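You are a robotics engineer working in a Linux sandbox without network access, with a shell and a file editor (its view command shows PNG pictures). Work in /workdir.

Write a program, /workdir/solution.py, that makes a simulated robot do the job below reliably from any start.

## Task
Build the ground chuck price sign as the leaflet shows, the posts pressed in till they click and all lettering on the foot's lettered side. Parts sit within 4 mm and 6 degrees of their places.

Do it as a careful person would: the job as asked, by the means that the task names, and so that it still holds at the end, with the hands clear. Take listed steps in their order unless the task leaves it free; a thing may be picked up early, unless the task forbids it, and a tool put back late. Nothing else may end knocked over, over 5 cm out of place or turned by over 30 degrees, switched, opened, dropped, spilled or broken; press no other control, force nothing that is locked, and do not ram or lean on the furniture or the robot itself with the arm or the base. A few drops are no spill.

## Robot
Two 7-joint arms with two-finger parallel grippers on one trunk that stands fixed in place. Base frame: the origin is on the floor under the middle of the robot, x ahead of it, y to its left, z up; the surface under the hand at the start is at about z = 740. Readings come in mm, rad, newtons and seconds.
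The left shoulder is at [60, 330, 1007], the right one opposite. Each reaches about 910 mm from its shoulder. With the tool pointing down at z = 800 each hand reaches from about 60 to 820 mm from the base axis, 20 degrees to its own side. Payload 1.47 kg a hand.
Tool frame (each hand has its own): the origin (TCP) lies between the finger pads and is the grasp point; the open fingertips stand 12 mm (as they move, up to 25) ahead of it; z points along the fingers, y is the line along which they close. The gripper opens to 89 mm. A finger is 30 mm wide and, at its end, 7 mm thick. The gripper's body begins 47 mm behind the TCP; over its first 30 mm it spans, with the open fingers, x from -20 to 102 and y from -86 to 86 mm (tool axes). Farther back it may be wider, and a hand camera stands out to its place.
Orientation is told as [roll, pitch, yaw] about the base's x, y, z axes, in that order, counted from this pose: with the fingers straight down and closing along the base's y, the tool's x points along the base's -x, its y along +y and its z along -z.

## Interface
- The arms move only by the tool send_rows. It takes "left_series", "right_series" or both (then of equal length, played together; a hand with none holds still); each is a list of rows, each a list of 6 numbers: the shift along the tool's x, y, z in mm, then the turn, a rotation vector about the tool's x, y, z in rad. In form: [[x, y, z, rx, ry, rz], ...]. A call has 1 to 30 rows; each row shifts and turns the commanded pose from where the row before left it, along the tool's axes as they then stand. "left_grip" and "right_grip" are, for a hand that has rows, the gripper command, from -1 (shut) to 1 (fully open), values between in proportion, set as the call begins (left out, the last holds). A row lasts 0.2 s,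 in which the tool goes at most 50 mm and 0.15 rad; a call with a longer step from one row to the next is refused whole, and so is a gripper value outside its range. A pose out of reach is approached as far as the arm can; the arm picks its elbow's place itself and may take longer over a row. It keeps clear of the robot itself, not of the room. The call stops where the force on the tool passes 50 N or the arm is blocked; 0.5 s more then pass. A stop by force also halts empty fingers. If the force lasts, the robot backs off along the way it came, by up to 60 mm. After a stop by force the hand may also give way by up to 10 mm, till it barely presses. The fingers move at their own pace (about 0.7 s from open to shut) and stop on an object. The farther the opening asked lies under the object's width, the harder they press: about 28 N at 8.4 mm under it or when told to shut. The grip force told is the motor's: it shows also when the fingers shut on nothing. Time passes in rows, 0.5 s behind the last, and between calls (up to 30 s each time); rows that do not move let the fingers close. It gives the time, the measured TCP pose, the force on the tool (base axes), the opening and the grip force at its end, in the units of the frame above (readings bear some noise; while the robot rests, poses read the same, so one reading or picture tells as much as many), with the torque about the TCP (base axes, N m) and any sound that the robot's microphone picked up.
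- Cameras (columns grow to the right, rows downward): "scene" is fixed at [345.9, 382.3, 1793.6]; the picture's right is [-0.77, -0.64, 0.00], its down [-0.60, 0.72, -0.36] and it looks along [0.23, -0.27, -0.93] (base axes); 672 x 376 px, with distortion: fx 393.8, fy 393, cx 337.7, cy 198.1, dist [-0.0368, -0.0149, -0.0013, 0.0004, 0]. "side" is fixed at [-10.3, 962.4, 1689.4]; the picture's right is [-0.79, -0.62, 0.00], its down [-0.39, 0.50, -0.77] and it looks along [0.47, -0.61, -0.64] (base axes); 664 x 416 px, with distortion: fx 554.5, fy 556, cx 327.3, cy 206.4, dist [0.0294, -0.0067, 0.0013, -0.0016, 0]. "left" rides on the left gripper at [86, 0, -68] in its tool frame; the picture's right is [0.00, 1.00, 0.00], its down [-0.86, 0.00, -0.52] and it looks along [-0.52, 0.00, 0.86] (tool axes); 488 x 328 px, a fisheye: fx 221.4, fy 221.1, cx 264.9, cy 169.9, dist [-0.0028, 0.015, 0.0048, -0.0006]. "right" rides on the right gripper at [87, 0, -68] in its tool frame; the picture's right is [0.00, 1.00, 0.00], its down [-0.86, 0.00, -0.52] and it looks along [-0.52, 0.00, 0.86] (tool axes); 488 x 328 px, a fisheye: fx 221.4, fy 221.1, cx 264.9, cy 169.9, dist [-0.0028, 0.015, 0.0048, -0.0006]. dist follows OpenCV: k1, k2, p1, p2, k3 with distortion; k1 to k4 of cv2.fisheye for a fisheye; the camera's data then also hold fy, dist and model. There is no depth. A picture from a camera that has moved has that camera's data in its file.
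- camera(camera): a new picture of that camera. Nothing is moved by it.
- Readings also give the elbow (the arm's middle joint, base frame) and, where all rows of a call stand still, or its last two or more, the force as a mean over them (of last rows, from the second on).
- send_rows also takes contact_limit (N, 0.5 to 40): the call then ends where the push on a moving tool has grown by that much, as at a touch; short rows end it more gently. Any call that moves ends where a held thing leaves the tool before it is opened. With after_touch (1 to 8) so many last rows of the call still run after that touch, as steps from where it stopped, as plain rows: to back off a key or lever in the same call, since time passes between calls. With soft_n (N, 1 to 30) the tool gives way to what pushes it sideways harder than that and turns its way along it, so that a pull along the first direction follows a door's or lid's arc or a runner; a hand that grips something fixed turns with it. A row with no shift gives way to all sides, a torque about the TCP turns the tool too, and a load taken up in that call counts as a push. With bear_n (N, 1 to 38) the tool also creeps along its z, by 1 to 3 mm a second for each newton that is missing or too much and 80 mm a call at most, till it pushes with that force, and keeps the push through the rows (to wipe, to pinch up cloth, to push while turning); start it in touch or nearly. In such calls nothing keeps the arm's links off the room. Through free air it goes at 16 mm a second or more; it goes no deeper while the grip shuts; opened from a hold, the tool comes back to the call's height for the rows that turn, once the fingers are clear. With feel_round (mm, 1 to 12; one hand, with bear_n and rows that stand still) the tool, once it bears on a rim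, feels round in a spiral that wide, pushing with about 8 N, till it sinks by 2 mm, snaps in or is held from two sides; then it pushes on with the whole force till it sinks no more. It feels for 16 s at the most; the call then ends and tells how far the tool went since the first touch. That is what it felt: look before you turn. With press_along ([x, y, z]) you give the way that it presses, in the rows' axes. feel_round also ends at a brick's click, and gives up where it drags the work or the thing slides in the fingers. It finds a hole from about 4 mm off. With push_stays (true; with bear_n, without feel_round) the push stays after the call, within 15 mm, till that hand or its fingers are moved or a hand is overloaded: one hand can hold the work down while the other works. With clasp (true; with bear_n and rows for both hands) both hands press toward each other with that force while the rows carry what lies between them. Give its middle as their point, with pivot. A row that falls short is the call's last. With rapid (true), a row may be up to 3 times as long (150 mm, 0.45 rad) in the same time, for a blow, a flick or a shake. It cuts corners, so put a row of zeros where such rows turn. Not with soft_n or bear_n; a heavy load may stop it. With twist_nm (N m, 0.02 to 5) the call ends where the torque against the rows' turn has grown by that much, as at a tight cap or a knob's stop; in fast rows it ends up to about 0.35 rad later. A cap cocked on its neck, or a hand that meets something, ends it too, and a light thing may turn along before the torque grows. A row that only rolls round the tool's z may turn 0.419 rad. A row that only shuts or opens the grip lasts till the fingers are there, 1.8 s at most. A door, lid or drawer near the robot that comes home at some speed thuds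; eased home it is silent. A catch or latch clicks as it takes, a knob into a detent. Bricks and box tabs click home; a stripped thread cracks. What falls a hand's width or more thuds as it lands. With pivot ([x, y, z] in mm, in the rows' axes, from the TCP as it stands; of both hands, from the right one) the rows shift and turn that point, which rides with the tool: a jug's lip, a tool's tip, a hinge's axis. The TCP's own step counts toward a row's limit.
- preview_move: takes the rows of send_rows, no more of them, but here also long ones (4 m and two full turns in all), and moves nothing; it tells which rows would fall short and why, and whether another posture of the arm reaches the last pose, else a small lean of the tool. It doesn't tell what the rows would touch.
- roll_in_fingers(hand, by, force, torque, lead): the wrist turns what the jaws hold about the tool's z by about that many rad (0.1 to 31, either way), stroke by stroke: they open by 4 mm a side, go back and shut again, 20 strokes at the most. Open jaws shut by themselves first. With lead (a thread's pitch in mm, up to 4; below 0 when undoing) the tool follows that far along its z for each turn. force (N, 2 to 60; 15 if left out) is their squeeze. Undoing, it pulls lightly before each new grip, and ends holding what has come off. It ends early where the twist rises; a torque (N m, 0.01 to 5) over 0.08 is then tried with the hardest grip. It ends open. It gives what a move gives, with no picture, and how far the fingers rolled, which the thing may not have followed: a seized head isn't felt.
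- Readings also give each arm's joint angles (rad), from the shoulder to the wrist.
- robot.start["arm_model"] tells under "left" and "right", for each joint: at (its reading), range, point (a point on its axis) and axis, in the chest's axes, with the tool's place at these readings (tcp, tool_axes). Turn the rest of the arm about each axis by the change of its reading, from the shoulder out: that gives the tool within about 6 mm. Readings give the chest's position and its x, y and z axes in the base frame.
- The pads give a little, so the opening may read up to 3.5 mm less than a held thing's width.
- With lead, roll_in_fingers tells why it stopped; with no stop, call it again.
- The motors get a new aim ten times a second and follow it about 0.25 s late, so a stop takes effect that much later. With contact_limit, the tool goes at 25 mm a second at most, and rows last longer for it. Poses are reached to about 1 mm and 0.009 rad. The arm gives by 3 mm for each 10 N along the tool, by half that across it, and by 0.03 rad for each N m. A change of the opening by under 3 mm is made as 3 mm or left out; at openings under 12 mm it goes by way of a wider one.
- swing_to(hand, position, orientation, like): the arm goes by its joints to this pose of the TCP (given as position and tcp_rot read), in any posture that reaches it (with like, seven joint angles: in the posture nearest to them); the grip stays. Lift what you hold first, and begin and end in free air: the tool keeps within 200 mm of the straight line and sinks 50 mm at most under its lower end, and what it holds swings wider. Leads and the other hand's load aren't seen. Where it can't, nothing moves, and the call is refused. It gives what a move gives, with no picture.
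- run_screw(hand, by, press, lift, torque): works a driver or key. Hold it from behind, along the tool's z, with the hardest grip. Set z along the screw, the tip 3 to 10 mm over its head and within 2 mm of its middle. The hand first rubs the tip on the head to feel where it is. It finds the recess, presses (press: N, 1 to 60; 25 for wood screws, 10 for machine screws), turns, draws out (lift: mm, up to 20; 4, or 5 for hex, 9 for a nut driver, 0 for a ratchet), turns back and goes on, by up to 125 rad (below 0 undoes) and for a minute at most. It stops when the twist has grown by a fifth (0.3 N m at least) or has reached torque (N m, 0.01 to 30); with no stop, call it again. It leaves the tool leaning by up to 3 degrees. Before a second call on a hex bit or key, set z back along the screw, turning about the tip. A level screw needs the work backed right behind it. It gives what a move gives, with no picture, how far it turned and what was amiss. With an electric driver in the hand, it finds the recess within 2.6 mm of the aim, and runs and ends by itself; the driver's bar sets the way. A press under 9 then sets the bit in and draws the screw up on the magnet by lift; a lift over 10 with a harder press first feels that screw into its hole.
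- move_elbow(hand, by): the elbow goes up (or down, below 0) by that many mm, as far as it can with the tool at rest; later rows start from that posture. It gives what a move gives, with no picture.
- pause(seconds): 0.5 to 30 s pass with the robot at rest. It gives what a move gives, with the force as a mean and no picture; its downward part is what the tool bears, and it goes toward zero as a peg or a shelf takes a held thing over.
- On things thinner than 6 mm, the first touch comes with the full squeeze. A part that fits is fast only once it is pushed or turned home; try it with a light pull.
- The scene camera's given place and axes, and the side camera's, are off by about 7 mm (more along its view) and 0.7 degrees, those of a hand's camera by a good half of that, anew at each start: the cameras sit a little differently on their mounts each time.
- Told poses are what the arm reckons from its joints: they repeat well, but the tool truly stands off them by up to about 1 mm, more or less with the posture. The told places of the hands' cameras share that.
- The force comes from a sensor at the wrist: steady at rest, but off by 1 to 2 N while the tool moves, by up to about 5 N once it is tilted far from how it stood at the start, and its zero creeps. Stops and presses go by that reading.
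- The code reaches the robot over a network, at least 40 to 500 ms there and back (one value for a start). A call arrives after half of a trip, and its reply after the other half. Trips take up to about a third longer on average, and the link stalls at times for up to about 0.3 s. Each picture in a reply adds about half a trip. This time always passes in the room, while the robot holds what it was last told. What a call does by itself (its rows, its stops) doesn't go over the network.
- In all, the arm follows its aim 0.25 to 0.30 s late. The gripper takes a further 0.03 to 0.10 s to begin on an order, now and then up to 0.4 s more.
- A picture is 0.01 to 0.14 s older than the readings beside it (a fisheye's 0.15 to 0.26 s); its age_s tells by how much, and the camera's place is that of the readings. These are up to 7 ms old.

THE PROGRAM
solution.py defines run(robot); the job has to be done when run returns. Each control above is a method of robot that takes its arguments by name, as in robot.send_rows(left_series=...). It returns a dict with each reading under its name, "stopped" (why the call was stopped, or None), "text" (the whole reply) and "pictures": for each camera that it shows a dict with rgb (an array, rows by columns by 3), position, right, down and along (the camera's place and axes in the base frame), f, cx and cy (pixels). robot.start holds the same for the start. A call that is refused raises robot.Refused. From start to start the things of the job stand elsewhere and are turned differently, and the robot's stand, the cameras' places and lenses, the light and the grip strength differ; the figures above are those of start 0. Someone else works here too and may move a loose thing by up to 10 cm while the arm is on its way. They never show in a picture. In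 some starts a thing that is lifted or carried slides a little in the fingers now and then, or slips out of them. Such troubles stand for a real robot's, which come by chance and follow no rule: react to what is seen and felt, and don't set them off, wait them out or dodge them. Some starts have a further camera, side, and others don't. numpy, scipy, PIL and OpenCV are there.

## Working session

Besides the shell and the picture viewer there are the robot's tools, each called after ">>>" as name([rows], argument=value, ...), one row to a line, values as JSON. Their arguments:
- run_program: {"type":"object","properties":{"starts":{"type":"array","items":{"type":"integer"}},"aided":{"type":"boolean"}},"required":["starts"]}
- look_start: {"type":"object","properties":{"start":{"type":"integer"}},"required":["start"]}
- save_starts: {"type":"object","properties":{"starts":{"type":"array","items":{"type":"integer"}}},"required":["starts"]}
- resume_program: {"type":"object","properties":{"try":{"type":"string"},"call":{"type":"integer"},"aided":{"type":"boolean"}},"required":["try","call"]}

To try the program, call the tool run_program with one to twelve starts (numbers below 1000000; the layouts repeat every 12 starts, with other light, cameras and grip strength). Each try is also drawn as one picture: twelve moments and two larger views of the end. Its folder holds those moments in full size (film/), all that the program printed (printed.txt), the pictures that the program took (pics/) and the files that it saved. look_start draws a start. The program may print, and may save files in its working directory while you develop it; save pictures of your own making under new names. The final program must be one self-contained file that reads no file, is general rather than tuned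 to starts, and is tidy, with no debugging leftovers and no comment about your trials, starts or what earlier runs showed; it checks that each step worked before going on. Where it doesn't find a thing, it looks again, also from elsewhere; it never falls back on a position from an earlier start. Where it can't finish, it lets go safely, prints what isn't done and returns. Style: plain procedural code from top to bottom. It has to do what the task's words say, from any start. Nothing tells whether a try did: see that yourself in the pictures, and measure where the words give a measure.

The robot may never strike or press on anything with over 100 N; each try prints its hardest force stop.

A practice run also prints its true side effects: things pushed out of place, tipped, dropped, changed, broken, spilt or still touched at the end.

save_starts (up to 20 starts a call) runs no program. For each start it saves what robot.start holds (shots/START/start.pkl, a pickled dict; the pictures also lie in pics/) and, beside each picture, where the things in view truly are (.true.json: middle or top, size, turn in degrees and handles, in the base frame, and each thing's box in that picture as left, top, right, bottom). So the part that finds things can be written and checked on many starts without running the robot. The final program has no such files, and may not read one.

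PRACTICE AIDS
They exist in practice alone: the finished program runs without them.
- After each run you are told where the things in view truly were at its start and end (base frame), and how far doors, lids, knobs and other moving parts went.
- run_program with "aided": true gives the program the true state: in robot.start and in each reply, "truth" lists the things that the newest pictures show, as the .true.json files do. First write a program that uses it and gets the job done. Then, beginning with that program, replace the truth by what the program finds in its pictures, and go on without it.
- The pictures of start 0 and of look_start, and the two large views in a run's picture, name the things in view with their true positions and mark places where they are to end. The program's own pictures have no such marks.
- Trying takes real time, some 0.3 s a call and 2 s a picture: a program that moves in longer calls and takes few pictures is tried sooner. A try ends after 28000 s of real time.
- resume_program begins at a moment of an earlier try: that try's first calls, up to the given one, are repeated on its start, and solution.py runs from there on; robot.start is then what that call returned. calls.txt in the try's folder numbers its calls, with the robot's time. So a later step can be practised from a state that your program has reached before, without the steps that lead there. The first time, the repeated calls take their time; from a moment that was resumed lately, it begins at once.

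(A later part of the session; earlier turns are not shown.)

```bash
cd /workdir && sed -n 1,140p solution.py
```

```text
"""Builds the ground chuck price sign with two arms and their hand cameras.

Lengths are in mm, angles in rad, poses are 4 x 4 matrices in the base frame. A part's own frame has
X along its width, Y through its thickness and Z up from its lower end; its lettering faces -Y.
"""
from itertools import chain, product
from types import SimpleNamespace as Record

import cv2
import numpy as np
from numpy.linalg import inv, norm
from scipy import ndimage
from scipy.sparse import csgraph
from scipy.spatial.transform import Rotation

HANDS = ('left', 'right')
OTHER = {'left': 'right', 'right': 'left'}
TABLE = 740.0
OPEN = 88.8
X, Y, Z = np.eye(3)

S = Record()  # what the robot knows at present; filled in by begin()


class Setback(Exception):
    """A step did not work out and has to be tried anew."""


# ---------------------------------------------------------------- poses and boxes

def pose(at=(0, 0, 0), turn=(0, 0, 0)):
    """Poses from places and rotation vectors."""
    at, turn = np.broadcast_arrays(np.asarray(at, float), np.asarray(turn, float))
    T = np.zeros((at.size // 3, 4, 4))
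    T[:, :3, :3] = Rotation.from_rotvec(np.array(turn).reshape(-1, 3)).as_matrix()
    T[:, :3, 3] = at.reshape(-1, 3)
    T[:, 3, 3] = 1
    return T.reshape(at.shape[:-1] + (4, 4))


def axes_pose(at, x, y, z):
    T = np.eye(4)
    T[:3] = np.c_[x, y, z, at]
    return T


def put(T, points):
    return points @ T[..., :3, :3].swapaxes(-1, -2) + T[..., None, :3, 3]


def step_between(A, B):
    """The shift and turn, in A's axes, that lead from A to B."""
    D = inv(A) @ B
    return np.r_[D[:3, 3], Rotation.from_matrix(D[:3, :3]).as_rotvec()]


def unit(v):
    return v / np.maximum(norm(v, axis=-1, keepdims=True), 1e-9)


FACING_AWAY = pose(turn=np.pi * Z)
POINTING_DOWN = pose(turn=np.pi * Y)


def box(x, y, z):
    """A box from a width or a span per axis: its pose, then a row of half sizes and a rounding radius."""
    spans = np.array([(-s / 2, s / 2) if np.isscalar(s) else s for s in (x, y, z)], float)
    return np.vstack([pose(spans.mean(1)), np.r_[np.ptp(spans, axis=1) / 2, 0]])


def rods(a, b, radius):
    """Rounded boxes along the stretches from a to b."""
    z = unit(b - a)
    x = unit(np.cross(z, [0.31, 0.57, 0.76]))
    out = np.zeros(a.shape[:-1] + (5, 4))
    out[..., :3, :] = np.stack([x, np.cross(z, x), z, (a + b) / 2], -1)
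    out[..., 3, 3] = 1
    out[..., 4, 2] = norm(b - a, axis=-1) / 2
    out[..., 4, 3] = radius
    return out


def placed(T, boxes):
    frames = T[..., None, :, :] @ boxes[..., :4, :]
    return np.concatenate([frames, np.broadcast_to(boxes[..., 4:, :], frames.shape[:-2] + (1, 4))], -2)


def corners(boxes):
    signs = np.array(list(product((-1, 1), repeat=3)))
    return put(boxes[:, :4], signs * boxes[:, None, 4, :3]).reshape(-1, 3)


def distance_to(points, boxes):
    """Distances from points to boxes, with the boxes on the last axis; negative inside."""
    local = np.einsum('...mi,mij->...mj', points[..., None, :] - boxes[:, :3, 3], boxes[:, :3, :3])
    over = abs(local) - boxes[:, 4, :3]
    return norm(np.maximum(over, 0), axis=-1) + np.minimum(over.max(-1), 0) - boxes[:, 4, 3]


def gaps(a, b):
    """The widest separation of each pair of boxes along their 15 separating axes."""
    R = a[:, :3, :3].swapaxes(1, 2) @ b[:, :3, :3]
    d = np.einsum('ni,nij->nj', b[:, :3, 3] - a[:, :3, 3], a[:, :3, :3])
    own, theirs = np.broadcast_to(np.eye(3), R.shape), R.swapaxes(1, 2)
    crossed = np.cross(own[:, :, None], theirs[:, None]).reshape(-1, 9, 3)
    axes = np.concatenate([own, theirs, unit(crossed + 1e-6)], 1)
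    apart = abs(axes @ d[..., None]) - abs(axes) @ a[:, 4, :3, None] - abs(axes @ R) @ b[:, 4, :3, None]
    return apart.max((1, 2)) - a[:, 4, 3] - b[:, 4, 3]


def clearance(moving, fixed, most=30.0):
    """For each set of moving boxes, how far it stays from the fixed ones, up to `most`."""
    sets = moving.reshape((-1,) + moving.shape[-3:])
    out = np.full(len(sets), float(most))
    for first in range(0, len(sets) if len(fixed) else 0, 200):
        some = sets[first:first + 200]
        radius = norm(some[..., 4, :3], axis=-1) + some[..., 4, 3]
        n, k, m = np.nonzero(distance_to(some[..., :3, 3], fixed) - radius[..., None] < most)
        if len(n):
            np.minimum.at(out, first + n, gaps(some[n, k], fixed[m]))
    return out.reshape(moving.shape[:-3])


def blocked(eye, points, boxes, pad=0.0):
    """Which points have one of the boxes between them and the eye."""
    half = (boxes[:, 4, :3] + boxes[:, 4, 3:] + pad)[..., None]
    to_box = boxes[:, :3, :3].swapaxes(1, 2)
    start = to_box @ (eye - boxes[:, :3, 3])[..., None]
    way = to_box @ (points - eye).T + 1e-9
    t0, t1 = (-half - start) / way, (half - start) / way
    enter, leave = np.minimum(t0, t1).max(1), np.maximum(t0, t1).min(1)
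    return ((enter < leave) & (enter > 0) & (enter < 1)).any(0)


# ---------------------------------------------------------------- shapes of the parts and of the hand

def edge_rows(points, along, face_a, face_b, widths, is_rim=False):
    return [np.r_[p, along, face_a, face_b, widths, is_rim] for p in points]
```

>>> run_program(starts=[15600,16801,18002,19203,20404,21605,22806,24007,25208,26409,27610,28811])

```text
start 15600: the program ran to its end; ended at 3309 s after 1939 calls; force stops 0; side effects: none; picture: runs/029_start15600/film.png
truly, at the start (base frame, mm): price rail middle [663.0, 366.0, 751.0], turned 91.0 degrees; dollar tile middle [381.0, -215.0, 746.0], turned 12.0 degrees; figure three tile middle [586.0, -316.0, 746.0], turned -175.0 degrees; point tile middle [588.0, -197.0, 772.0], turned -106.0 degrees; figure nine tile middle [710.0, 24.0, 746.0], turned -95.0 degrees; figure eight tile middle [730.0, -96.0, 746.0], turned 175.0 degrees; ground chuck panel middle [594.0, 387.0, 774.0], turned -87.0 degrees; cross bar middle [733.0, 433.0, 755.0], turned -88.0 degrees; offer flag middle [725.0, 142.0, 777.0], turned -111.0 degrees; grooved post middle [817.0, -51.0, 828.0], turned -82.0 degrees; grooved post middle [825.0, -110.0, 828.0], turned -82.0 degrees; figure four tile middle [528.0, -198.0, 781.0], turned -90.0 degrees; ground round panel middle [508.0, 430.0, 774.0], turned -90.0 degrees; panel holder middle [508.0, 430.0, 748.0], turned -90.0 degrees; tile holder middle [528.0, -230.0, 750.0], turned -90.0 degrees; sign foot middle [608.0, 100.0, 758.0], turned -90.0 degrees
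truly, at the end (base frame, mm): price rail middle [608.0, 100.0, 787.0], turned -90.0 degrees; dollar tile middle [608.0, 178.0, 818.0], turned -90.0 degrees; figure three tile middle [608.0, 139.0, 818.0], turned -90.0 degrees; point tile middle [608.0, 99.0, 818.0], turned -90.0 degrees; figure nine tile middle [608.0, 60.0, 818.0], turned -90.0 degrees; figure eight tile middle [609.0, 21.0, 818.0], turned -90.0 degrees; ground chuck panel middle [650.0, 420.0, 743.0], turned -90.0 degrees; cross bar middle [733.0, 433.0, 755.0], turned -88.0 degrees; offer flag middle [725.0, 142.0, 777.0], turned -111.0 degrees; grooved post middle [608.0, 215.0, 835.0], turned -90.0 degrees; grooved post middle [608.0, -15.0, 835.0], turned -90.0 degrees; ground round panel middle [508.0, 430.0, 774.0], turned -90.0 degrees; panel holder middle [508.0, 430.0, 748.0], turned -90.0 degrees; figure six tile middle [528.0, -326.0, 780.0], turned -90.0 degrees; panel holder middle [587.0, 387.0, 748.0], turned -86.0 degrees
Setback: the post has slid in the fingers.
Setback: the post has slid in the fingers.
Setback: the tile slipped out of the right hand.
Setback: the tile is not in its seat.
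Setback: the tile slipped out of the right hand.
Setback: the right hand missed the tile.
Setback: the tile has moved.
Setback: the panel slipped out of the left hand.
Setback: the panel is not in its seat.
Setback: the left hand missed the panel.
Setback: the left hand missed the panel.
Setback: the panel has moved.
Setback: the panel may not lie as it seems to.
Setback: the left hand missed the panel.
Setback: the left hand missed the panel.
Setback: the panel may not lie as it seems to.
Setback: the left hand missed the panel.
Setback: the panel may not lie as it seems to.
Setback: the left hand missed the panel.
Not done: panel, bar, flag

start 16801: the program ran to its end; ended at 1429 s after 892 calls; force stops 0; side effects: none; picture: runs/029_start16801/film.png
truly, at the start (base frame, mm): price rail middle [688.0, 382.0, 751.0], turned 100.0 degrees; dollar tile middle [400.0, -152.0, 746.0], turned -87.0 degrees; figure three tile middle [681.0, -311.0, 746.0], turned 5.0 degrees; point tile middle [465.0, 12.0, 746.0], turned 100.0 degrees; figure nine tile middle [403.0, -106.0, 746.0], turned 119.0 degrees; figure eight tile middle [886.0, -245.0, 746.0], turned 137.0 degrees; ground chuck panel middle [606.0, 301.0, 774.0], turned -93.0 degrees; cross bar middle [746.0, 345.0, 755.0], turned -90.0 degrees; offer flag middle [727.0, -96.0, 777.0], turned -73.0 degrees; grooved post middle [738.0, -235.0, 828.0], turned -90.0 degrees; grooved post middle [738.0, -295.0, 828.0], turned -90.0 degrees; figure four tile middle [528.0, -298.0, 781.0], turned -90.0 degrees; ground round panel middle [508.0, 330.0, 774.0], turned -90.0 degrees; tile holder middle [528.0, -330.0, 750.0], turned -90.0 degrees; figure seven tile middle [633.0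, -298.0, 781.0], turned -90.0 degrees; panel holder middle [508.0, 330.0, 748.0], turned -90.0 degrees
truly, at the end (base frame, mm): price rail middle [608.0, 0.0, 787.0], turned -90.0 degrees; dollar tile middle [608.0, 78.0, 818.0], turned -90.0 degrees; figure three tile middle [609.0, 39.0, 818.0], turned -90.0 degrees; point tile middle [608.0, 1.0, 818.0], turned -90.0 degrees; figure nine tile middle [609.0, -39.0, 818.0], turned -90.0 degrees; figure eight tile middle [609.0, -78.0, 818.0], turned -90.0 degrees; ground chuck panel middle [608.0, 1.0, 876.0], turned -90.0 degrees; cross bar middle [608.0, 1.0, 918.0], turned -90.0 degrees; offer flag middle [608.0, 0.0, 949.0], turned -90.0 degrees; grooved post middle [608.0, 115.0, 835.0], turned -90.0 degrees; grooved post middle [608.0, -115.0, 835.0], turned -90.0 degrees; figure six tile middle [528.0, -426.0, 780.0], turned -90.0 degrees; ground round panel middle [508.0, 330.0, 774.0], turned -90.0 degrees; panel holder middle [508.0, 330.0, 748.0], turned -90.0 degrees; figure four tile middle [528.0, -298.0, 781.0], turned -90.0 degrees; tile holder middle [528.0, -330.0, 750.0], turned -90.0 degrees
Setback: the left hand missed the tile.
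Setback: the tile slipped out of the right hand.
The sign is built.

start 18002: the program ran to its end; ended at 1317 s after 739 calls; force stops 0; side effects: none; picture: runs/029_start18002/film.png
truly, at the start (base frame, mm): price rail middle [676.0, 472.0, 751.0], turned -90.0 degrees; dollar tile middle [819.0, -206.0, 746.0], turned 147.0 degrees; figure three tile middle [625.0, -403.0, 772.0], turned 59.0 degrees; point tile middle [580.0, -252.0, 746.0], turned -167.0 degrees; figure nine tile middle [558.0, -439.0, 746.0], turned 47.0 degrees; figure eight tile middle [421.0, -7.0, 746.0], turned 179.0 degrees; ground chuck panel middle [599.0, 466.0, 774.0], turned -83.0 degrees; cross bar middle [735.0, 459.0, 755.0], turned -95.0 degrees; offer flag middle [742.0, 101.0, 777.0], turned -116.0 degrees; grooved post middle [732.0, -136.0, 828.0], turned -94.0 degrees; grooved post middle [728.0, -196.0, 828.0], turned -94.0 degrees; figure four tile middle [528.0, -198.0, 781.0], turned -90.0 degrees; tile holder middle [528.0, -230.0, 750.0], turned -90.0 degrees; figure six tile middle [528.0, -326.0, 780.0], turned -90.0 degrees; figure seven tile middle [633.0, -198.0, 781.0], turned -90.0 degrees; sign foot middle [608.0, 100.0, 758.0], turned -90.0 degrees
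truly, at the end (base frame, mm): price rail middle [608.0, 99.0, 787.0], turned -90.0 degrees; dollar tile middle [609.0, 177.0, 818.0], turned -90.0 degrees; figure three tile middle [608.0, 138.0, 818.0], turned -90.0 degrees; point tile middle [609.0, 99.0, 818.0], turned -90.0 degrees; figure nine tile middle [609.0, 61.0, 818.0], turned -90.0 degrees; figure eight tile middle [609.0, 21.0, 818.0], turned -90.0 degrees; ground chuck panel middle [608.0, 100.0, 876.0], turned -90.0 degrees; cross bar middle [608.0, 100.0, 918.0], turned -90.0 degrees; offer flag middle [608.0, 100.0, 949.0], turned -89.0 degrees; grooved post middle [608.0, 215.0, 835.0], turned -90.0 degrees; grooved post middle [608.0, -15.0, 835.0], turned -90.0 degrees; ground round panel middle [508.0, 430.0, 774.0], turned -90.0 degrees; panel holder middle [508.0, 430.0, 748.0], turned -90.0 degrees; figure six tile middle [528.0, -326.0, 780.0], turned -90.0 degrees; panel holder middle [599.0, 466.0, 748.0], turned -83.0 degrees
The sign is built.

start 19203: the program ran to its end; ended at 1829 s after 1082 calls; force stops 0; side effects: none; picture: runs/029_start19203/film.png
truly, at the start (base frame, mm): price rail middle [693.0, 395.0, 751.0], turned 101.0 degrees; dollar tile middle [423.0, -87.0, 746.0], turned 120.0 degrees; figure three tile middle [383.0, -342.0, 746.0], turned -72.0 degrees; point tile middle [815.0, -1.0, 746.0], turned -48.0 degrees; figure nine tile middle [457.0, 52.0, 746.0], turned 122.0 degrees; figure eight tile middle [630.0, -562.0, 746.0], turned 102.0 degrees; ground chuck panel middle [607.0, 333.0, 774.0], turned -84.0 degrees; cross bar middle [754.0, 361.0, 755.0], turned -91.0 degrees; offer flag middle [718.0, 11.0, 777.0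], turned -100.0 degrees; grooved post middle [726.0, -180.0, 828.0], turned -75.0 degrees; grooved post middle [741.0, -238.0, 828.0], turned -75.0 degrees; figure four tile middle [528.0, -298.0, 781.0], turned -90.0 degrees; ground round panel middle [508.0, 330.0, 774.0], turned -90.0 degrees; sign foot middle [608.0, 0.0, 758.0], turned -90.0 degrees; figure seven tile middle [633.0, -298.0, 781.0], turned -90.0 degrees; tile holder middle [528.0, -330.0, 750.0], turned -90.0 degrees
truly, at the end (base frame, mm): price rail middle [608.0, 0.0, 787.0], turned -90.0 degrees; dollar tile middle [609.0, 78.0, 818.0], turned -90.0 degrees; figure three tile middle [609.0, 38.0, 818.0], turned -90.0 degrees; point tile middle [609.0, 0.0, 818.0], turned -90.0 degrees; figure nine tile middle [609.0, -39.0, 818.0], turned -90.0 degrees; figure eight tile middle [608.0, -78.0, 818.0], turned -90.0 degrees; ground chuck panel middle [608.0, 0.0, 876.0], turned -90.0 degrees; cross bar middle [608.0, 0.0, 918.0], turned -90.0 degrees; offer flag middle [609.0, -1.0, 949.0], turned -90.0 degrees; grooved post middle [608.0, 115.0, 835.0], turned 90.0 degrees; grooved post middle [608.0, -115.0, 835.0], turned -90.0 degrees; figure six tile middle [528.0, -426.0, 780.0], turned -90.0 degrees; ground round panel middle [508.0, 330.0, 774.0], turned -90.0 degrees; panel holder middle [508.0, 330.0, 748.0], turned -90.0 degrees; figure four tile middle [528.0, -298.0, 781.0], turned -90.0 degrees; tile holder middle [528.0, -330.0, 750.0], turned -90.0 degrees
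Setback: the tile slipped out of the left hand.
Setback: the tile has moved.
Setback: the tile may not lie as it seems to.
The sign is built.

start 20404: the program ran to its end; ended at 1035 s after 683 calls; force stops 0; side effects: none; picture: runs/029_start20404/film.png
truly, at the start (base frame, mm): price rail middle [652.0, 280.0, 751.0], turned -94.0 degrees; dollar tile middle [426.0, -289.0, 746.0], turned 7.0 degrees; figure three tile middle [587.0, -310.0, 772.0], turned 51.0 degrees; point tile middle [566.0, -521.0, 746.0], turned 126.0 degrees; figure nine tile middle [849.0, -278.0, 746.0], turned -128.0 degrees; figure eight tile middle [330.0, -70.0, 746.0], turned -44.0 degrees; ground chuck panel middle [583.0, 282.0, 774.0], turned -87.0 degrees; cross bar middle [730.0, 313.0, 755.0], turned -92.0 degrees; offer flag middle [724.0, 78.0, 777.0], turned -113.0 degrees; grooved post middle [720.0, -253.0, 828.0], turned -94.0 degrees; grooved post middle [716.0, -313.0, 828.0], turned -94.0 degrees; ground round panel middle [508.0, 330.0, 774.0], turned -90.0 degrees; panel holder middle [583.0, 282.0, 748.0], turned -87.0 degrees; panel holder middle [508.0, 330.0, 748.0], turned -90.0 degrees; figure six tile middle [528.0, -426.0, 780.0], turned -90.0 degrees; sign foot middle [608.0, 0.0, 758.0], turned -90.0 degrees
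truly, at the end (base frame, mm): price rail middle [608.0, 0.0, 787.0], turned -90.0 degrees; dollar tile middle [609.0, 78.0, 818.0], turned -90.0 degrees; figure three tile middle [609.0, 39.0, 818.0], turned -90.0 degrees; point tile middle [609.0, 0.0, 818.0], turned -90.0 degrees; figure nine tile middle [609.0, -39.0, 818.0], turned -90.0 degrees; figure eight tile middle [609.0, -78.0, 818.0], turned -90.0 degrees; ground chuck panel middle [608.0, 0.0, 876.0], turned -90.0 degrees; cross bar middle [608.0, 1.0, 918.0], turned -90.0 degrees; offer flag middle [608.0, 0.0, 949.0], turned -90.0 degrees; grooved post middle [608.0, 115.0, 835.0], turned -90.0 degrees; grooved post middle [608.0, -115.0, 835.0], turned -90.0 degrees; figure six tile middle [528.0, -426.0, 780.0], turned -90.0 degrees; ground round panel middle [508.0, 330.0, 774.0], turned -90.0 degrees; panel holder middle [508.0, 330.0, 748.0], turned -90.0 degrees; figure four tile middle [528.0, -298.0, 781.0], turned -90.0 degrees; tile holder middle [528.0, -330.0, 750.0], turned -90.0 degrees
The sign is built.

start 21605: the program ran to its end; ended at 1363 s after 774 calls; force stops 0; side effects: none; picture: runs/029_start21605/film.png
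truly, at the start (base frame, mm): price rail middle [681.0, 385.0, 751.0], turned -87.0 degrees; dollar tile middle [633.0, -61.0, 746.0], turned -95.0 degrees; figure three tile middle [404.0, -212.0, 746.0], turned 6.0 degrees; point tile middle [461.0, 53.0, 746.0], turned -63.0 degrees; figure nine tile middle [688.0, -413.0, 746.0], turned 162.0 degrees; figure eight tile middle [413.0, -95.0, 746.0], turned -167.0 degrees; ground chuck panel middle [596.0, 446.0, 774.0], turned -82.0 degrees; cross bar middle [740.0, 426.0, 755.0], turned -95.0 degrees; offer flag middle [724.0, 174.0, 777.0], turned -87.0 degrees; grooved post middle [845.0, -14.0, 828.0], turned -93.0 degrees; grooved post middle [842.0, -74.0, 828.0], turned -93.0 degrees; figure four tile middle [528.0, -198.0, 781.0], turned -90.0 degrees; ground round panel middle [508.0, 430.0, 774.0], turned -90.0 degrees; panel holder middle [508.0, 430.0, 748.0], turned -90.0 degrees; tile holder middle [528.0, -230.0, 750.0], turned -90.0 degrees; figure six tile middle [528.0, -326.0, 780.0], turned -90.0 degrees
truly, at the end (base frame, mm): price rail middle [608.0, 99.0, 787.0], turned -90.0 degrees; dollar tile middle [609.0, 177.0, 818.0], turned -90.0 degrees; figure three tile middle [609.0, 138.0, 818.0], turned -90.0 degrees; point tile middle [609.0, 99.0, 818.0], turned -90.0 degrees; figure nine tile middle [609.0, 60.0, 818.0], turned -90.0 degrees; figure eight tile middle [609.0, 21.0, 818.0], turned -90.0 degrees; ground chuck panel middle [608.0, 99.0, 876.0], turned -90.0 degrees; cross bar middle [608.0, 100.0, 918.0], turned -90.0 degrees; offer flag middle [609.0, 100.0, 949.0], turned -90.0 degrees; grooved post middle [608.0, 215.0, 835.0], turned -90.0 degrees; grooved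 post middle [608.0, -15.0, 835.0], turned -90.0 degrees; ground round panel middle [508.0, 430.0, 774.0], turned -90.0 degrees; panel holder middle [508.0, 430.0, 748.0], turned -90.0 degrees; figure six tile middle [528.0, -326.0, 780.0], turned -90.0 degrees; panel holder middle [596.0, 446.0, 748.0], turned -82.0 degrees
Setback: the left hand missed the tile.
Setback: the tile has moved.
The sign is built.

start 22806: the program ran to its end; ended at 1250 s after 756 calls; force stops 0; side effects: none; picture: runs/029_start22806/film.png
truly, at the start (base frame, mm): price rail middle [670.0, 564.0, 751.0], turned 82.0 degrees; dollar tile middle [386.0, -45.0, 746.0], turned -111.0 degrees; figure three tile middle [731.0, 68.0, 746.0], turned -173.0 degrees; point tile middle [482.0, 255.0, 746.0], turned -171.0 degrees; figure nine tile middle [523.0, 133.0, 746.0], turned -9.0 degrees; figure eight tile middle [628.0, -337.0, 746.0], turned -76.0 degrees; ground chuck panel middle [592.0, 535.0, 774.0], turned -94.0 degrees; cross bar middle [739.0, 444.0, 755.0], turned -85.0 degrees; offer flag middle [723.0, 192.0, 777.0], turned -103.0 degrees; grooved post middle [763.0, -53.0, 828.0], turned -92.0 degrees; grooved post middle [761.0, -113.0, 828.0], turned -92.0 degrees; figure four tile middle [508.0, -134.0, 781.0], turned -80.0 degrees; figure seven tile middle [633.0, -98.0, 781.0], turned -90.0 degrees; tile holder middle [514.0, -165.0, 750.0], turned -80.0 degrees; figure six tile middle [531.0, -260.0, 780.0], turned -80.0 degrees; tile holder middle [633.0, -130.0, 750.0], turned -90.0 degrees
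truly, at the end (base frame, mm): price rail middle [608.0, 199.0, 787.0], turned -90.0 degrees; dollar tile middle [608.0, 277.0, 818.0], turned -90.0 degrees; figure three tile middle [608.0, 238.0, 818.0], turned -90.0 degrees; point tile middle [609.0, 199.0, 818.0], turned -90.0 degrees; figure nine tile middle [609.0, 160.0, 818.0], turned -90.0 degrees; figure eight tile middle [609.0, 121.0, 818.0], turned -90.0 degrees; ground chuck panel middle [608.0, 200.0, 876.0], turned -90.0 degrees; cross bar middle [608.0, 200.0, 918.0], turned -90.0 degrees; offer flag middle [608.0, 199.0, 949.0], turned -90.0 degrees; grooved post middle [608.0, 315.0, 835.0], turned -90.0 degrees; grooved post middle [608.0, 85.0, 835.0], turned -90.0 degrees; ground round panel middle [508.0, 530.0, 774.0], turned -90.0 degrees; panel holder middle [508.0, 530.0, 748.0], turned -90.0 degrees; panel holder middle [592.0, 535.0, 748.0], turned -94.0 degrees
Setback: the post has moved.
Setback: the post has moved.
Setback: the post has slid in the fingers.
Setback: the post has slid in the fingers.
Setback: the post has slid in the fingers.
The sign is built.

start 24007: the program ran to its end; ended at 1499 s after 759 calls; force stops 0; side effects: none; picture: runs/029_start24007/film.png
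truly, at the start (base frame, mm): price rail middle [679.0, 275.0, 751.0], turned -84.0 degrees; dollar tile middle [461.0, -58.0, 746.0], turned -129.0 degrees; figure three tile middle [374.0, -109.0, 746.0], turned 27.0 degrees; point tile middle [361.0, -344.0, 746.0], turned 124.0 degrees; figure nine tile middle [716.0, -60.0, 746.0], turned -167.0 degrees; figure eight tile middle [702.0, -247.0, 746.0], turned 3.0 degrees; ground chuck panel middle [608.0, 356.0, 774.0], turned -87.0 degrees; cross bar middle [734.0, 300.0, 755.0], turned -87.0 degrees; offer flag middle [722.0, 59.0, 777.0], turned -96.0 degrees; grooved post middle [844.0, -182.0, 828.0], turned -108.0 degrees; grooved post middle [826.0, -239.0, 828.0], turned -108.0 degrees; figure four tile middle [528.0, -298.0, 781.0], turned -90.0 degrees; tile holder middle [528.0, -330.0, 750.0], turned -90.0 degrees; figure seven tile middle [633.0, -298.0, 781.0], turned -90.0 degrees; figure six tile middle [528.0, -426.0, 780.0], turned -90.0 degrees; tile holder middle [633.0, -330.0, 750.0], turned -90.0 degrees
truly, at the end (base frame, mm): price rail middle [608.0, -1.0, 787.0], turned -90.0 degrees; dollar tile middle [608.0, 77.0, 818.0], turned -90.0 degrees; figure three tile middle [608.0, 38.0, 818.0], turned -90.0 degrees; point tile middle [608.0, -1.0, 818.0], turned -90.0 degrees; figure nine tile middle [609.0, -40.0, 818.0], turned -90.0 degrees; figure eight tile middle [609.0, -79.0, 818.0], turned -90.0 degrees; ground chuck panel middle [608.0, 0.0, 876.0], turned -90.0 degrees; cross bar middle [608.0, 0.0, 918.0], turned -90.0 degrees; offer flag middle [608.0, 0.0, 949.0], turned -90.0 degrees; grooved post middle [608.0, -115.0, 835.0], turned -90.0 degrees; grooved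 post middle [608.0, 115.0, 835.0], turned -90.0 degrees; figure six tile middle [528.0, -426.0, 780.0], turned -90.0 degrees; ground round panel middle [508.0, 330.0, 774.0], turned -90.0 degrees; panel holder middle [508.0, 330.0, 748.0], turned -90.0 degrees; figure four tile middle [528.0, -298.0, 781.0], turned -90.0 degrees; tile holder middle [528.0, -330.0, 750.0], turned -90.0 degrees
Setback: the left hand missed the tile.
Setback: the left hand missed the tile.
Setback: the panel has slid in the fingers.
The sign is built.

start 25208: the program ran to its end; ended at 1219 s after 766 calls; force stops 0; side effects: none; picture: runs/029_start25208/film.png
truly, at the start (base frame, mm): price rail middle [671.0, 350.0, 751.0], turned -85.0 degrees; dollar tile middle [449.0, -221.0, 746.0], turned -23.0 degrees; figure three tile middle [608.0, -460.0, 746.0], turned 121.0 degrees; point tile middle [886.0, -160.0, 746.0], turned 22.0 degrees; figure nine tile middle [481.0, 90.0, 746.0], turned 146.0 degrees; figure eight tile middle [467.0, -319.0, 754.0], turned 64.0 degrees; ground chuck panel middle [592.0, 390.0, 774.0], turned -97.0 degrees; cross bar middle [765.0, 381.0, 755.0], turned 97.0 degrees; offer flag middle [755.0, 64.0, 777.0], turned -65.0 degrees; grooved post middle [724.0, -158.0, 828.0], turned -96.0 degrees; grooved post middle [718.0, -217.0, 828.0], turned -96.0 degrees; ground round panel middle [508.0, 380.0, 774.0], turned -90.0 degrees; panel holder middle [508.0, 380.0, 748.0], turned -90.0 degrees; figure four tile middle [528.0, -248.0, 781.0], turned -90.0 degrees; panel holder middle [592.0, 390.0, 748.0], turned -97.0 degrees; sign foot middle [608.0, 50.0, 758.0], turned -90.0 degrees
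truly, at the end (base frame, mm): price rail middle [608.0, 51.0, 787.0], turned -90.0 degrees; dollar tile middle [609.0, 129.0, 818.0], turned -90.0 degrees; figure three tile middle [609.0, 90.0, 818.0], turned -90.0 degrees; point tile middle [609.0, 51.0, 818.0], turned -90.0 degrees; figure nine tile middle [609.0, 12.0, 818.0], turned -90.0 degrees; figure eight tile middle [609.0, -27.0, 818.0], turned -90.0 degrees; ground chuck panel middle [608.0, 50.0, 876.0], turned -90.0 degrees; cross bar middle [608.0, 51.0, 918.0], turned 90.0 degrees; offer flag middle [608.0, 50.0, 949.0], turned -90.0 degrees; grooved post middle [608.0, 165.0, 835.0], turned -90.0 degrees; grooved post middle [608.0, -65.0, 835.0], turned -90.0 degrees; ground round panel middle [508.0, 380.0, 774.0], turned -90.0 degrees; figure six tile middle [528.0, -376.0, 780.0], turned -90.0 degrees; panel holder middle [508.0, 380.0, 748.0], turned -90.0 degrees; panel holder middle [591.0, 390.0, 748.0], turned -97.0 degrees
Setback: the right hand missed the tile.
Setback: the tile has moved.
The sign is built.

start 26409: the program ran to its end; ended at 1903 s after 980 calls; force stops 0; side effects: none; picture: runs/029_start26409/film.png
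truly, at the start (base frame, mm): price rail middle [682.0, 354.0, 751.0], turned -90.0 degrees; dollar tile middle [714.0, -49.0, 746.0], turned -88.0 degrees; figure three tile middle [909.0, -190.0, 746.0], turned 159.0 degrees; point tile middle [426.0, 33.0, 746.0], turned 96.0 degrees; figure nine tile middle [420.0, -73.0, 746.0], turned 172.0 degrees; figure eight tile middle [498.0, -36.0, 746.0], turned -63.0 degrees; ground chuck panel middle [614.0, 330.0, 774.0], turned -94.0 degrees; cross bar middle [747.0, 417.0, 755.0], turned -83.0 degrees; offer flag middle [732.0, 91.0, 777.0], turned -100.0 degrees; grooved post middle [726.0, -276.0, 828.0], turned -84.0 degrees; grooved post middle [733.0, -336.0, 828.0], turned -84.0 degrees; figure four tile middle [528.0, -298.0, 781.0], turned -90.0 degrees; sign foot middle [608.0, 0.0, 758.0], turned -90.0 degrees; tile holder middle [528.0, -330.0, 750.0], turned -90.0 degrees; figure seven tile middle [633.0, -298.0, 781.0], turned -90.0 degrees; tile holder middle [633.0, -330.0, 750.0], turned -90.0 degrees
truly, at the end (base frame, mm): price rail middle [608.0, 0.0, 787.0], turned -90.0 degrees; dollar tile middle [609.0, 78.0, 818.0], turned -90.0 degrees; figure three tile middle [608.0, 40.0, 818.0], turned -90.0 degrees; point tile middle [609.0, 0.0, 818.0], turned -90.0 degrees; figure nine tile middle [609.0, -39.0, 818.0], turned -90.0 degrees; figure eight tile middle [609.0, -78.0, 818.0], turned -90.0 degrees; ground chuck panel middle [608.0, 0.0, 876.0], turned -90.0 degrees; cross bar middle [608.0, 0.0, 918.0], turned -90.0 degrees; offer flag middle [608.0, 0.0, 949.0], turned -90.0 degrees; grooved post middle [608.0, 115.0, 835.0], turned 90.0 degrees; grooved post middle [608.0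, -115.0, 835.0], turned -90.0 degrees; figure six tile middle [528.0, -426.0, 780.0], turned -90.0 degrees; ground round panel middle [508.0, 330.0, 774.0], turned -90.0 degrees; panel holder middle [508.0, 330.0, 748.0], turned -90.0 degrees; figure four tile middle [528.0, -298.0, 781.0], turned -90.0 degrees; tile holder middle [528.0, -330.0, 750.0], turned -90.0 degrees
Setback: the tile slipped out of the right hand.
Setback: the left hand missed the tile.
Setback: the tile has moved.
Setback: the tile slipped out of the right hand.
Setback: the tile is not in its seat.
The sign is built.

start 27610: the program ran to its end; ended at 1800 s after 1112 calls; force stops 0; side effects: none; picture: runs/029_start27610/film.png
truly, at the start (base frame, mm): price rail middle [695.0, 331.0, 751.0], turned -95.0 degrees; dollar tile middle [515.0, -543.0, 746.0], turned -113.0 degrees; figure three tile middle [339.0, -83.0, 746.0], turned 33.0 degrees; point tile middle [858.0, -182.0, 746.0], turned 175.0 degrees; figure nine tile middle [481.0, -127.0, 746.0], turned 83.0 degrees; figure eight tile middle [718.0, -146.0, 746.0], turned 136.0 degrees; ground chuck panel middle [611.0, 301.0, 774.0], turned -99.0 degrees; cross bar middle [755.0, 375.0, 755.0], turned 92.0 degrees; offer flag middle [760.0, 37.0, 777.0], turned -109.0 degrees; grooved post middle [707.0, -291.0, 828.0], turned -82.0 degrees; grooved post middle [715.0, -350.0, 828.0], turned -82.0 degrees; figure four tile middle [528.0, -298.0, 781.0], turned -90.0 degrees; ground round panel middle [508.0, 330.0, 774.0], turned -90.0 degrees; tile holder middle [528.0, -330.0, 750.0], turned -90.0 degrees; figure seven tile middle [633.0, -298.0, 781.0], turned -90.0 degrees; panel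 holder middle [508.0, 330.0, 748.0], turned -90.0 degrees
truly, at the end (base frame, mm): price rail middle [608.0, -1.0, 787.0], turned -90.0 degrees; dollar tile middle [609.0, 77.0, 818.0], turned -90.0 degrees; figure three tile middle [609.0, 38.0, 818.0], turned -90.0 degrees; point tile middle [609.0, -1.0, 818.0], turned -90.0 degrees; figure nine tile middle [609.0, -39.0, 818.0], turned -90.0 degrees; figure eight tile middle [609.0, -79.0, 818.0], turned -90.0 degrees; ground chuck panel middle [608.0, 0.0, 876.0], turned -90.0 degrees; cross bar middle [608.0, 0.0, 918.0], turned 90.0 degrees; offer flag middle [609.0, 0.0, 949.0], turned -90.0 degrees; grooved post middle [608.0, 115.0, 835.0], turned 90.0 degrees; grooved post middle [608.0, -115.0, 835.0], turned -90.0 degrees; figure six tile middle [528.0, -426.0, 780.0], turned -90.0 degrees; ground round panel middle [508.0, 330.0, 774.0], turned -90.0 degrees; panel holder middle [508.0, 330.0, 748.0], turned -90.0 degrees; figure four tile middle [528.0, -298.0, 781.0], turned -90.0 degrees; tile holder middle [528.0, -330.0, 750.0], turned -90.0 degrees
Setback: the tile slipped out of the right hand.
Setback: the tile slipped out of the right hand.
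Setback: the tile slipped out of the left hand.
Setback: the tile has moved.
The sign is built.

start 28811: the program ran to its end; ended at 1375 s after 760 calls; force stops 0; side effects: none; picture: runs/029_start28811/film.png
truly, at the start (base frame, mm): price rail middle [676.0, 470.0, 751.0], turned 97.0 degrees; dollar tile middle [471.0, 242.0, 746.0], turned -145.0 degrees; figure three tile middle [592.0, -22.0, 746.0], turned 85.0 degrees; point tile middle [455.0, 27.0, 746.0], turned 74.0 degrees; figure nine tile middle [579.0, -149.0, 746.0], turned 166.0 degrees; figure eight tile middle [432.0, -199.0, 746.0], turned -42.0 degrees; ground chuck panel middle [593.0, 464.0, 774.0], turned -91.0 degrees; cross bar middle [754.0, 454.0, 755.0], turned -88.0 degrees; offer flag middle [727.0, 169.0, 777.0], turned -114.0 degrees; grooved post middle [819.0, -16.0, 828.0], turned -98.0 degrees; grooved post middle [811.0, -75.0, 828.0], turned -98.0 degrees; figure four tile middle [528.0, -148.0, 781.0], turned -90.0 degrees; figure seven tile middle [633.0, -148.0, 781.0], turned -90.0 degrees; tile holder middle [528.0, -180.0, 750.0], turned -90.0 degrees; ground round panel middle [508.0, 480.0, 774.0], turned -90.0 degrees; figure six tile middle [528.0, -276.0, 780.0], turned -90.0 degrees
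truly, at the end (base frame, mm): price rail middle [608.0, 150.0, 787.0], turned -90.0 degrees; dollar tile middle [608.0, 228.0, 818.0], turned -90.0 degrees; figure three tile middle [608.0, 188.0, 818.0], turned -90.0 degrees; point tile middle [608.0, 150.0, 818.0], turned -90.0 degrees; figure nine tile middle [609.0, 111.0, 818.0], turned -90.0 degrees; figure eight tile middle [608.0, 72.0, 818.0], turned -90.0 degrees; ground chuck panel middle [608.0, 149.0, 876.0], turned -90.0 degrees; cross bar middle [608.0, 150.0, 918.0], turned -90.0 degrees; offer flag middle [609.0, 150.0, 949.0], turned -90.0 degrees; grooved post middle [608.0, 35.0, 835.0], turned -90.0 degrees; grooved post middle [608.0, 265.0, 835.0], turned -90.0 degrees; ground round panel middle [508.0, 480.0, 774.0], turned -90.0 degrees; panel holder middle [508.0, 480.0, 748.0], turned -90.0 degrees; panel holder middle [592.0, 464.0, 748.0], turned -91.0 degrees; figure six tile middle [528.0, -276.0, 780.0], turned -90.0 degrees
The sign is built.
```

```bash
cd /workdir && md5sum solution.py && ls runs/029_start15600 | head; ls runs/029_start15600/pics | wc -l; cat runs/029_start15600/printed.txt; cat lg
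```

```text
9c203961bbcd6d93737b4dce326d298b  solution.py
calls.txt
film
film.png
pics
printed.txt
solution.py
766
Setback: the post has slid in the fingers.
Setback: the post has slid in the fingers.
Setback: the tile slipped out of the right hand.
Setback: the tile is not in its seat.
Setback: the tile slipped out of the right hand.
Setback: the right hand missed the tile.
Setback: the tile has moved.
Setback: the panel slipped out of the left hand.
Setback: the panel is not in its seat.
Setback: the left hand missed the panel.
Setback: the left hand missed the panel.
Setback: the panel has moved.
Setback: the panel may not lie as it seems to.
Setback: the left hand missed the panel.
Setback: the left hand missed the panel.
Setback: the panel may not lie as it seems to.
Setback: the left hand missed the panel.
Setback: the panel may not lie as it seems to.
Setback: the left hand missed the panel.
Not done: panel, bar, flag
#!/bin/bash
# compact log: lg run [from] [to]
f=$(ls -d /workdir/runs/$1*|head -1)/log.txt
grep -v -E '^ *(> (take_stock|settle|plan_pick|plan_handover|measure_|search|get_clear|sits_right|watch)|< (search|get_clear))' $f | sed -n "${2:-1},${3:-9999}p" | sed -E 's/  +/ /g; s/\[ /[/g; s/ \]/]/g' | cut -c1-${W:-170}
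```

View /workdir/runs/029_start15600/film.png

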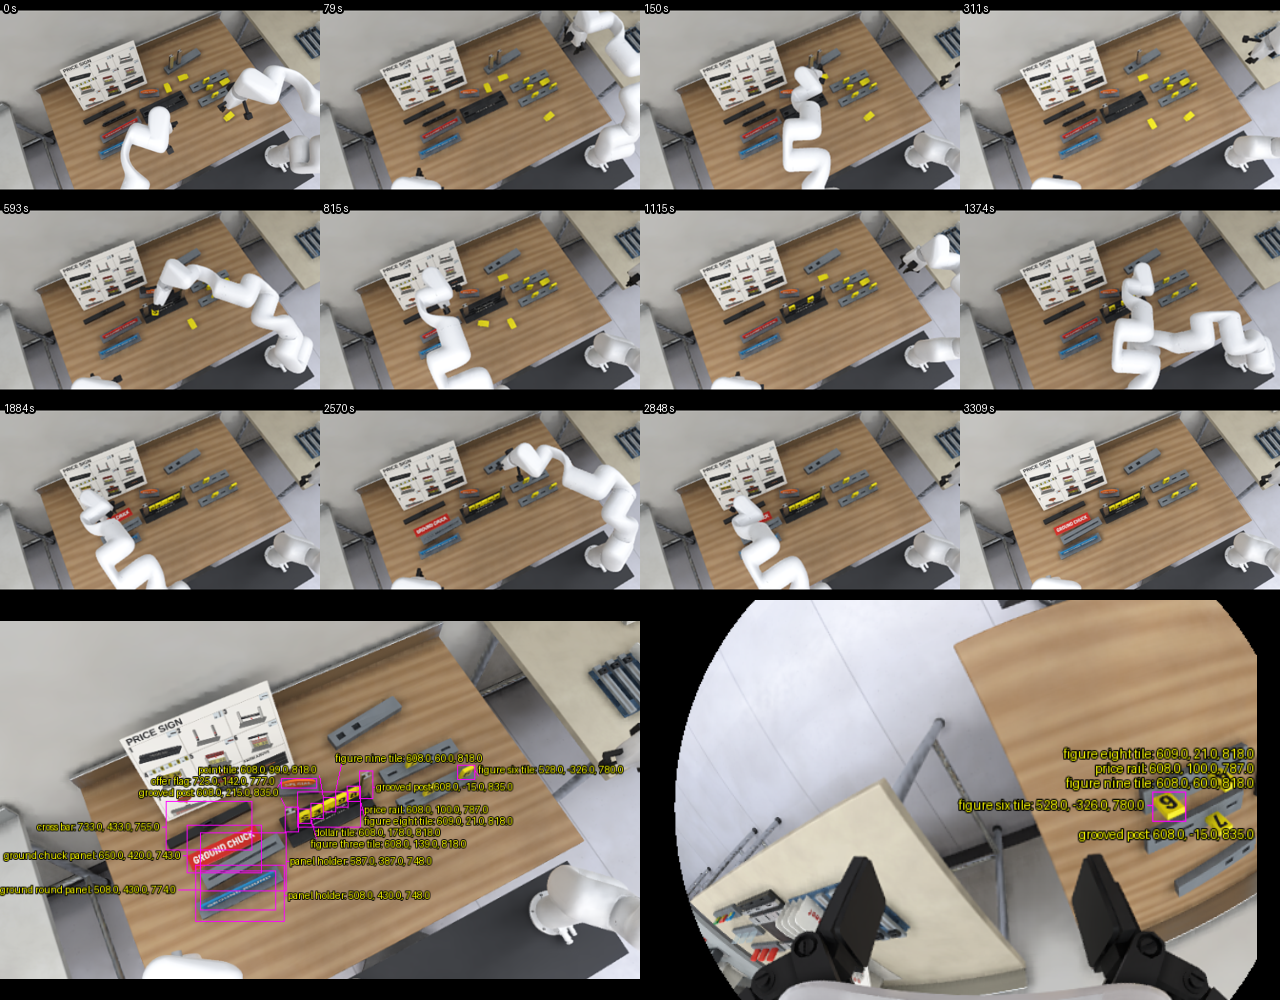

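```bash
cd /workdir; wc runs/029_start15600/calls.txt; sed -n 1,5p runs/029_start15600/calls.txt | cut -c1-300
```

```text
 1938  7752 41374 runs/029_start15600/calls.txt
1 3.8 s swing_to
2 4.6 s send_rows
3 7.2 s swing_to
4 8.3 s pause
5 8.4 s camera
```

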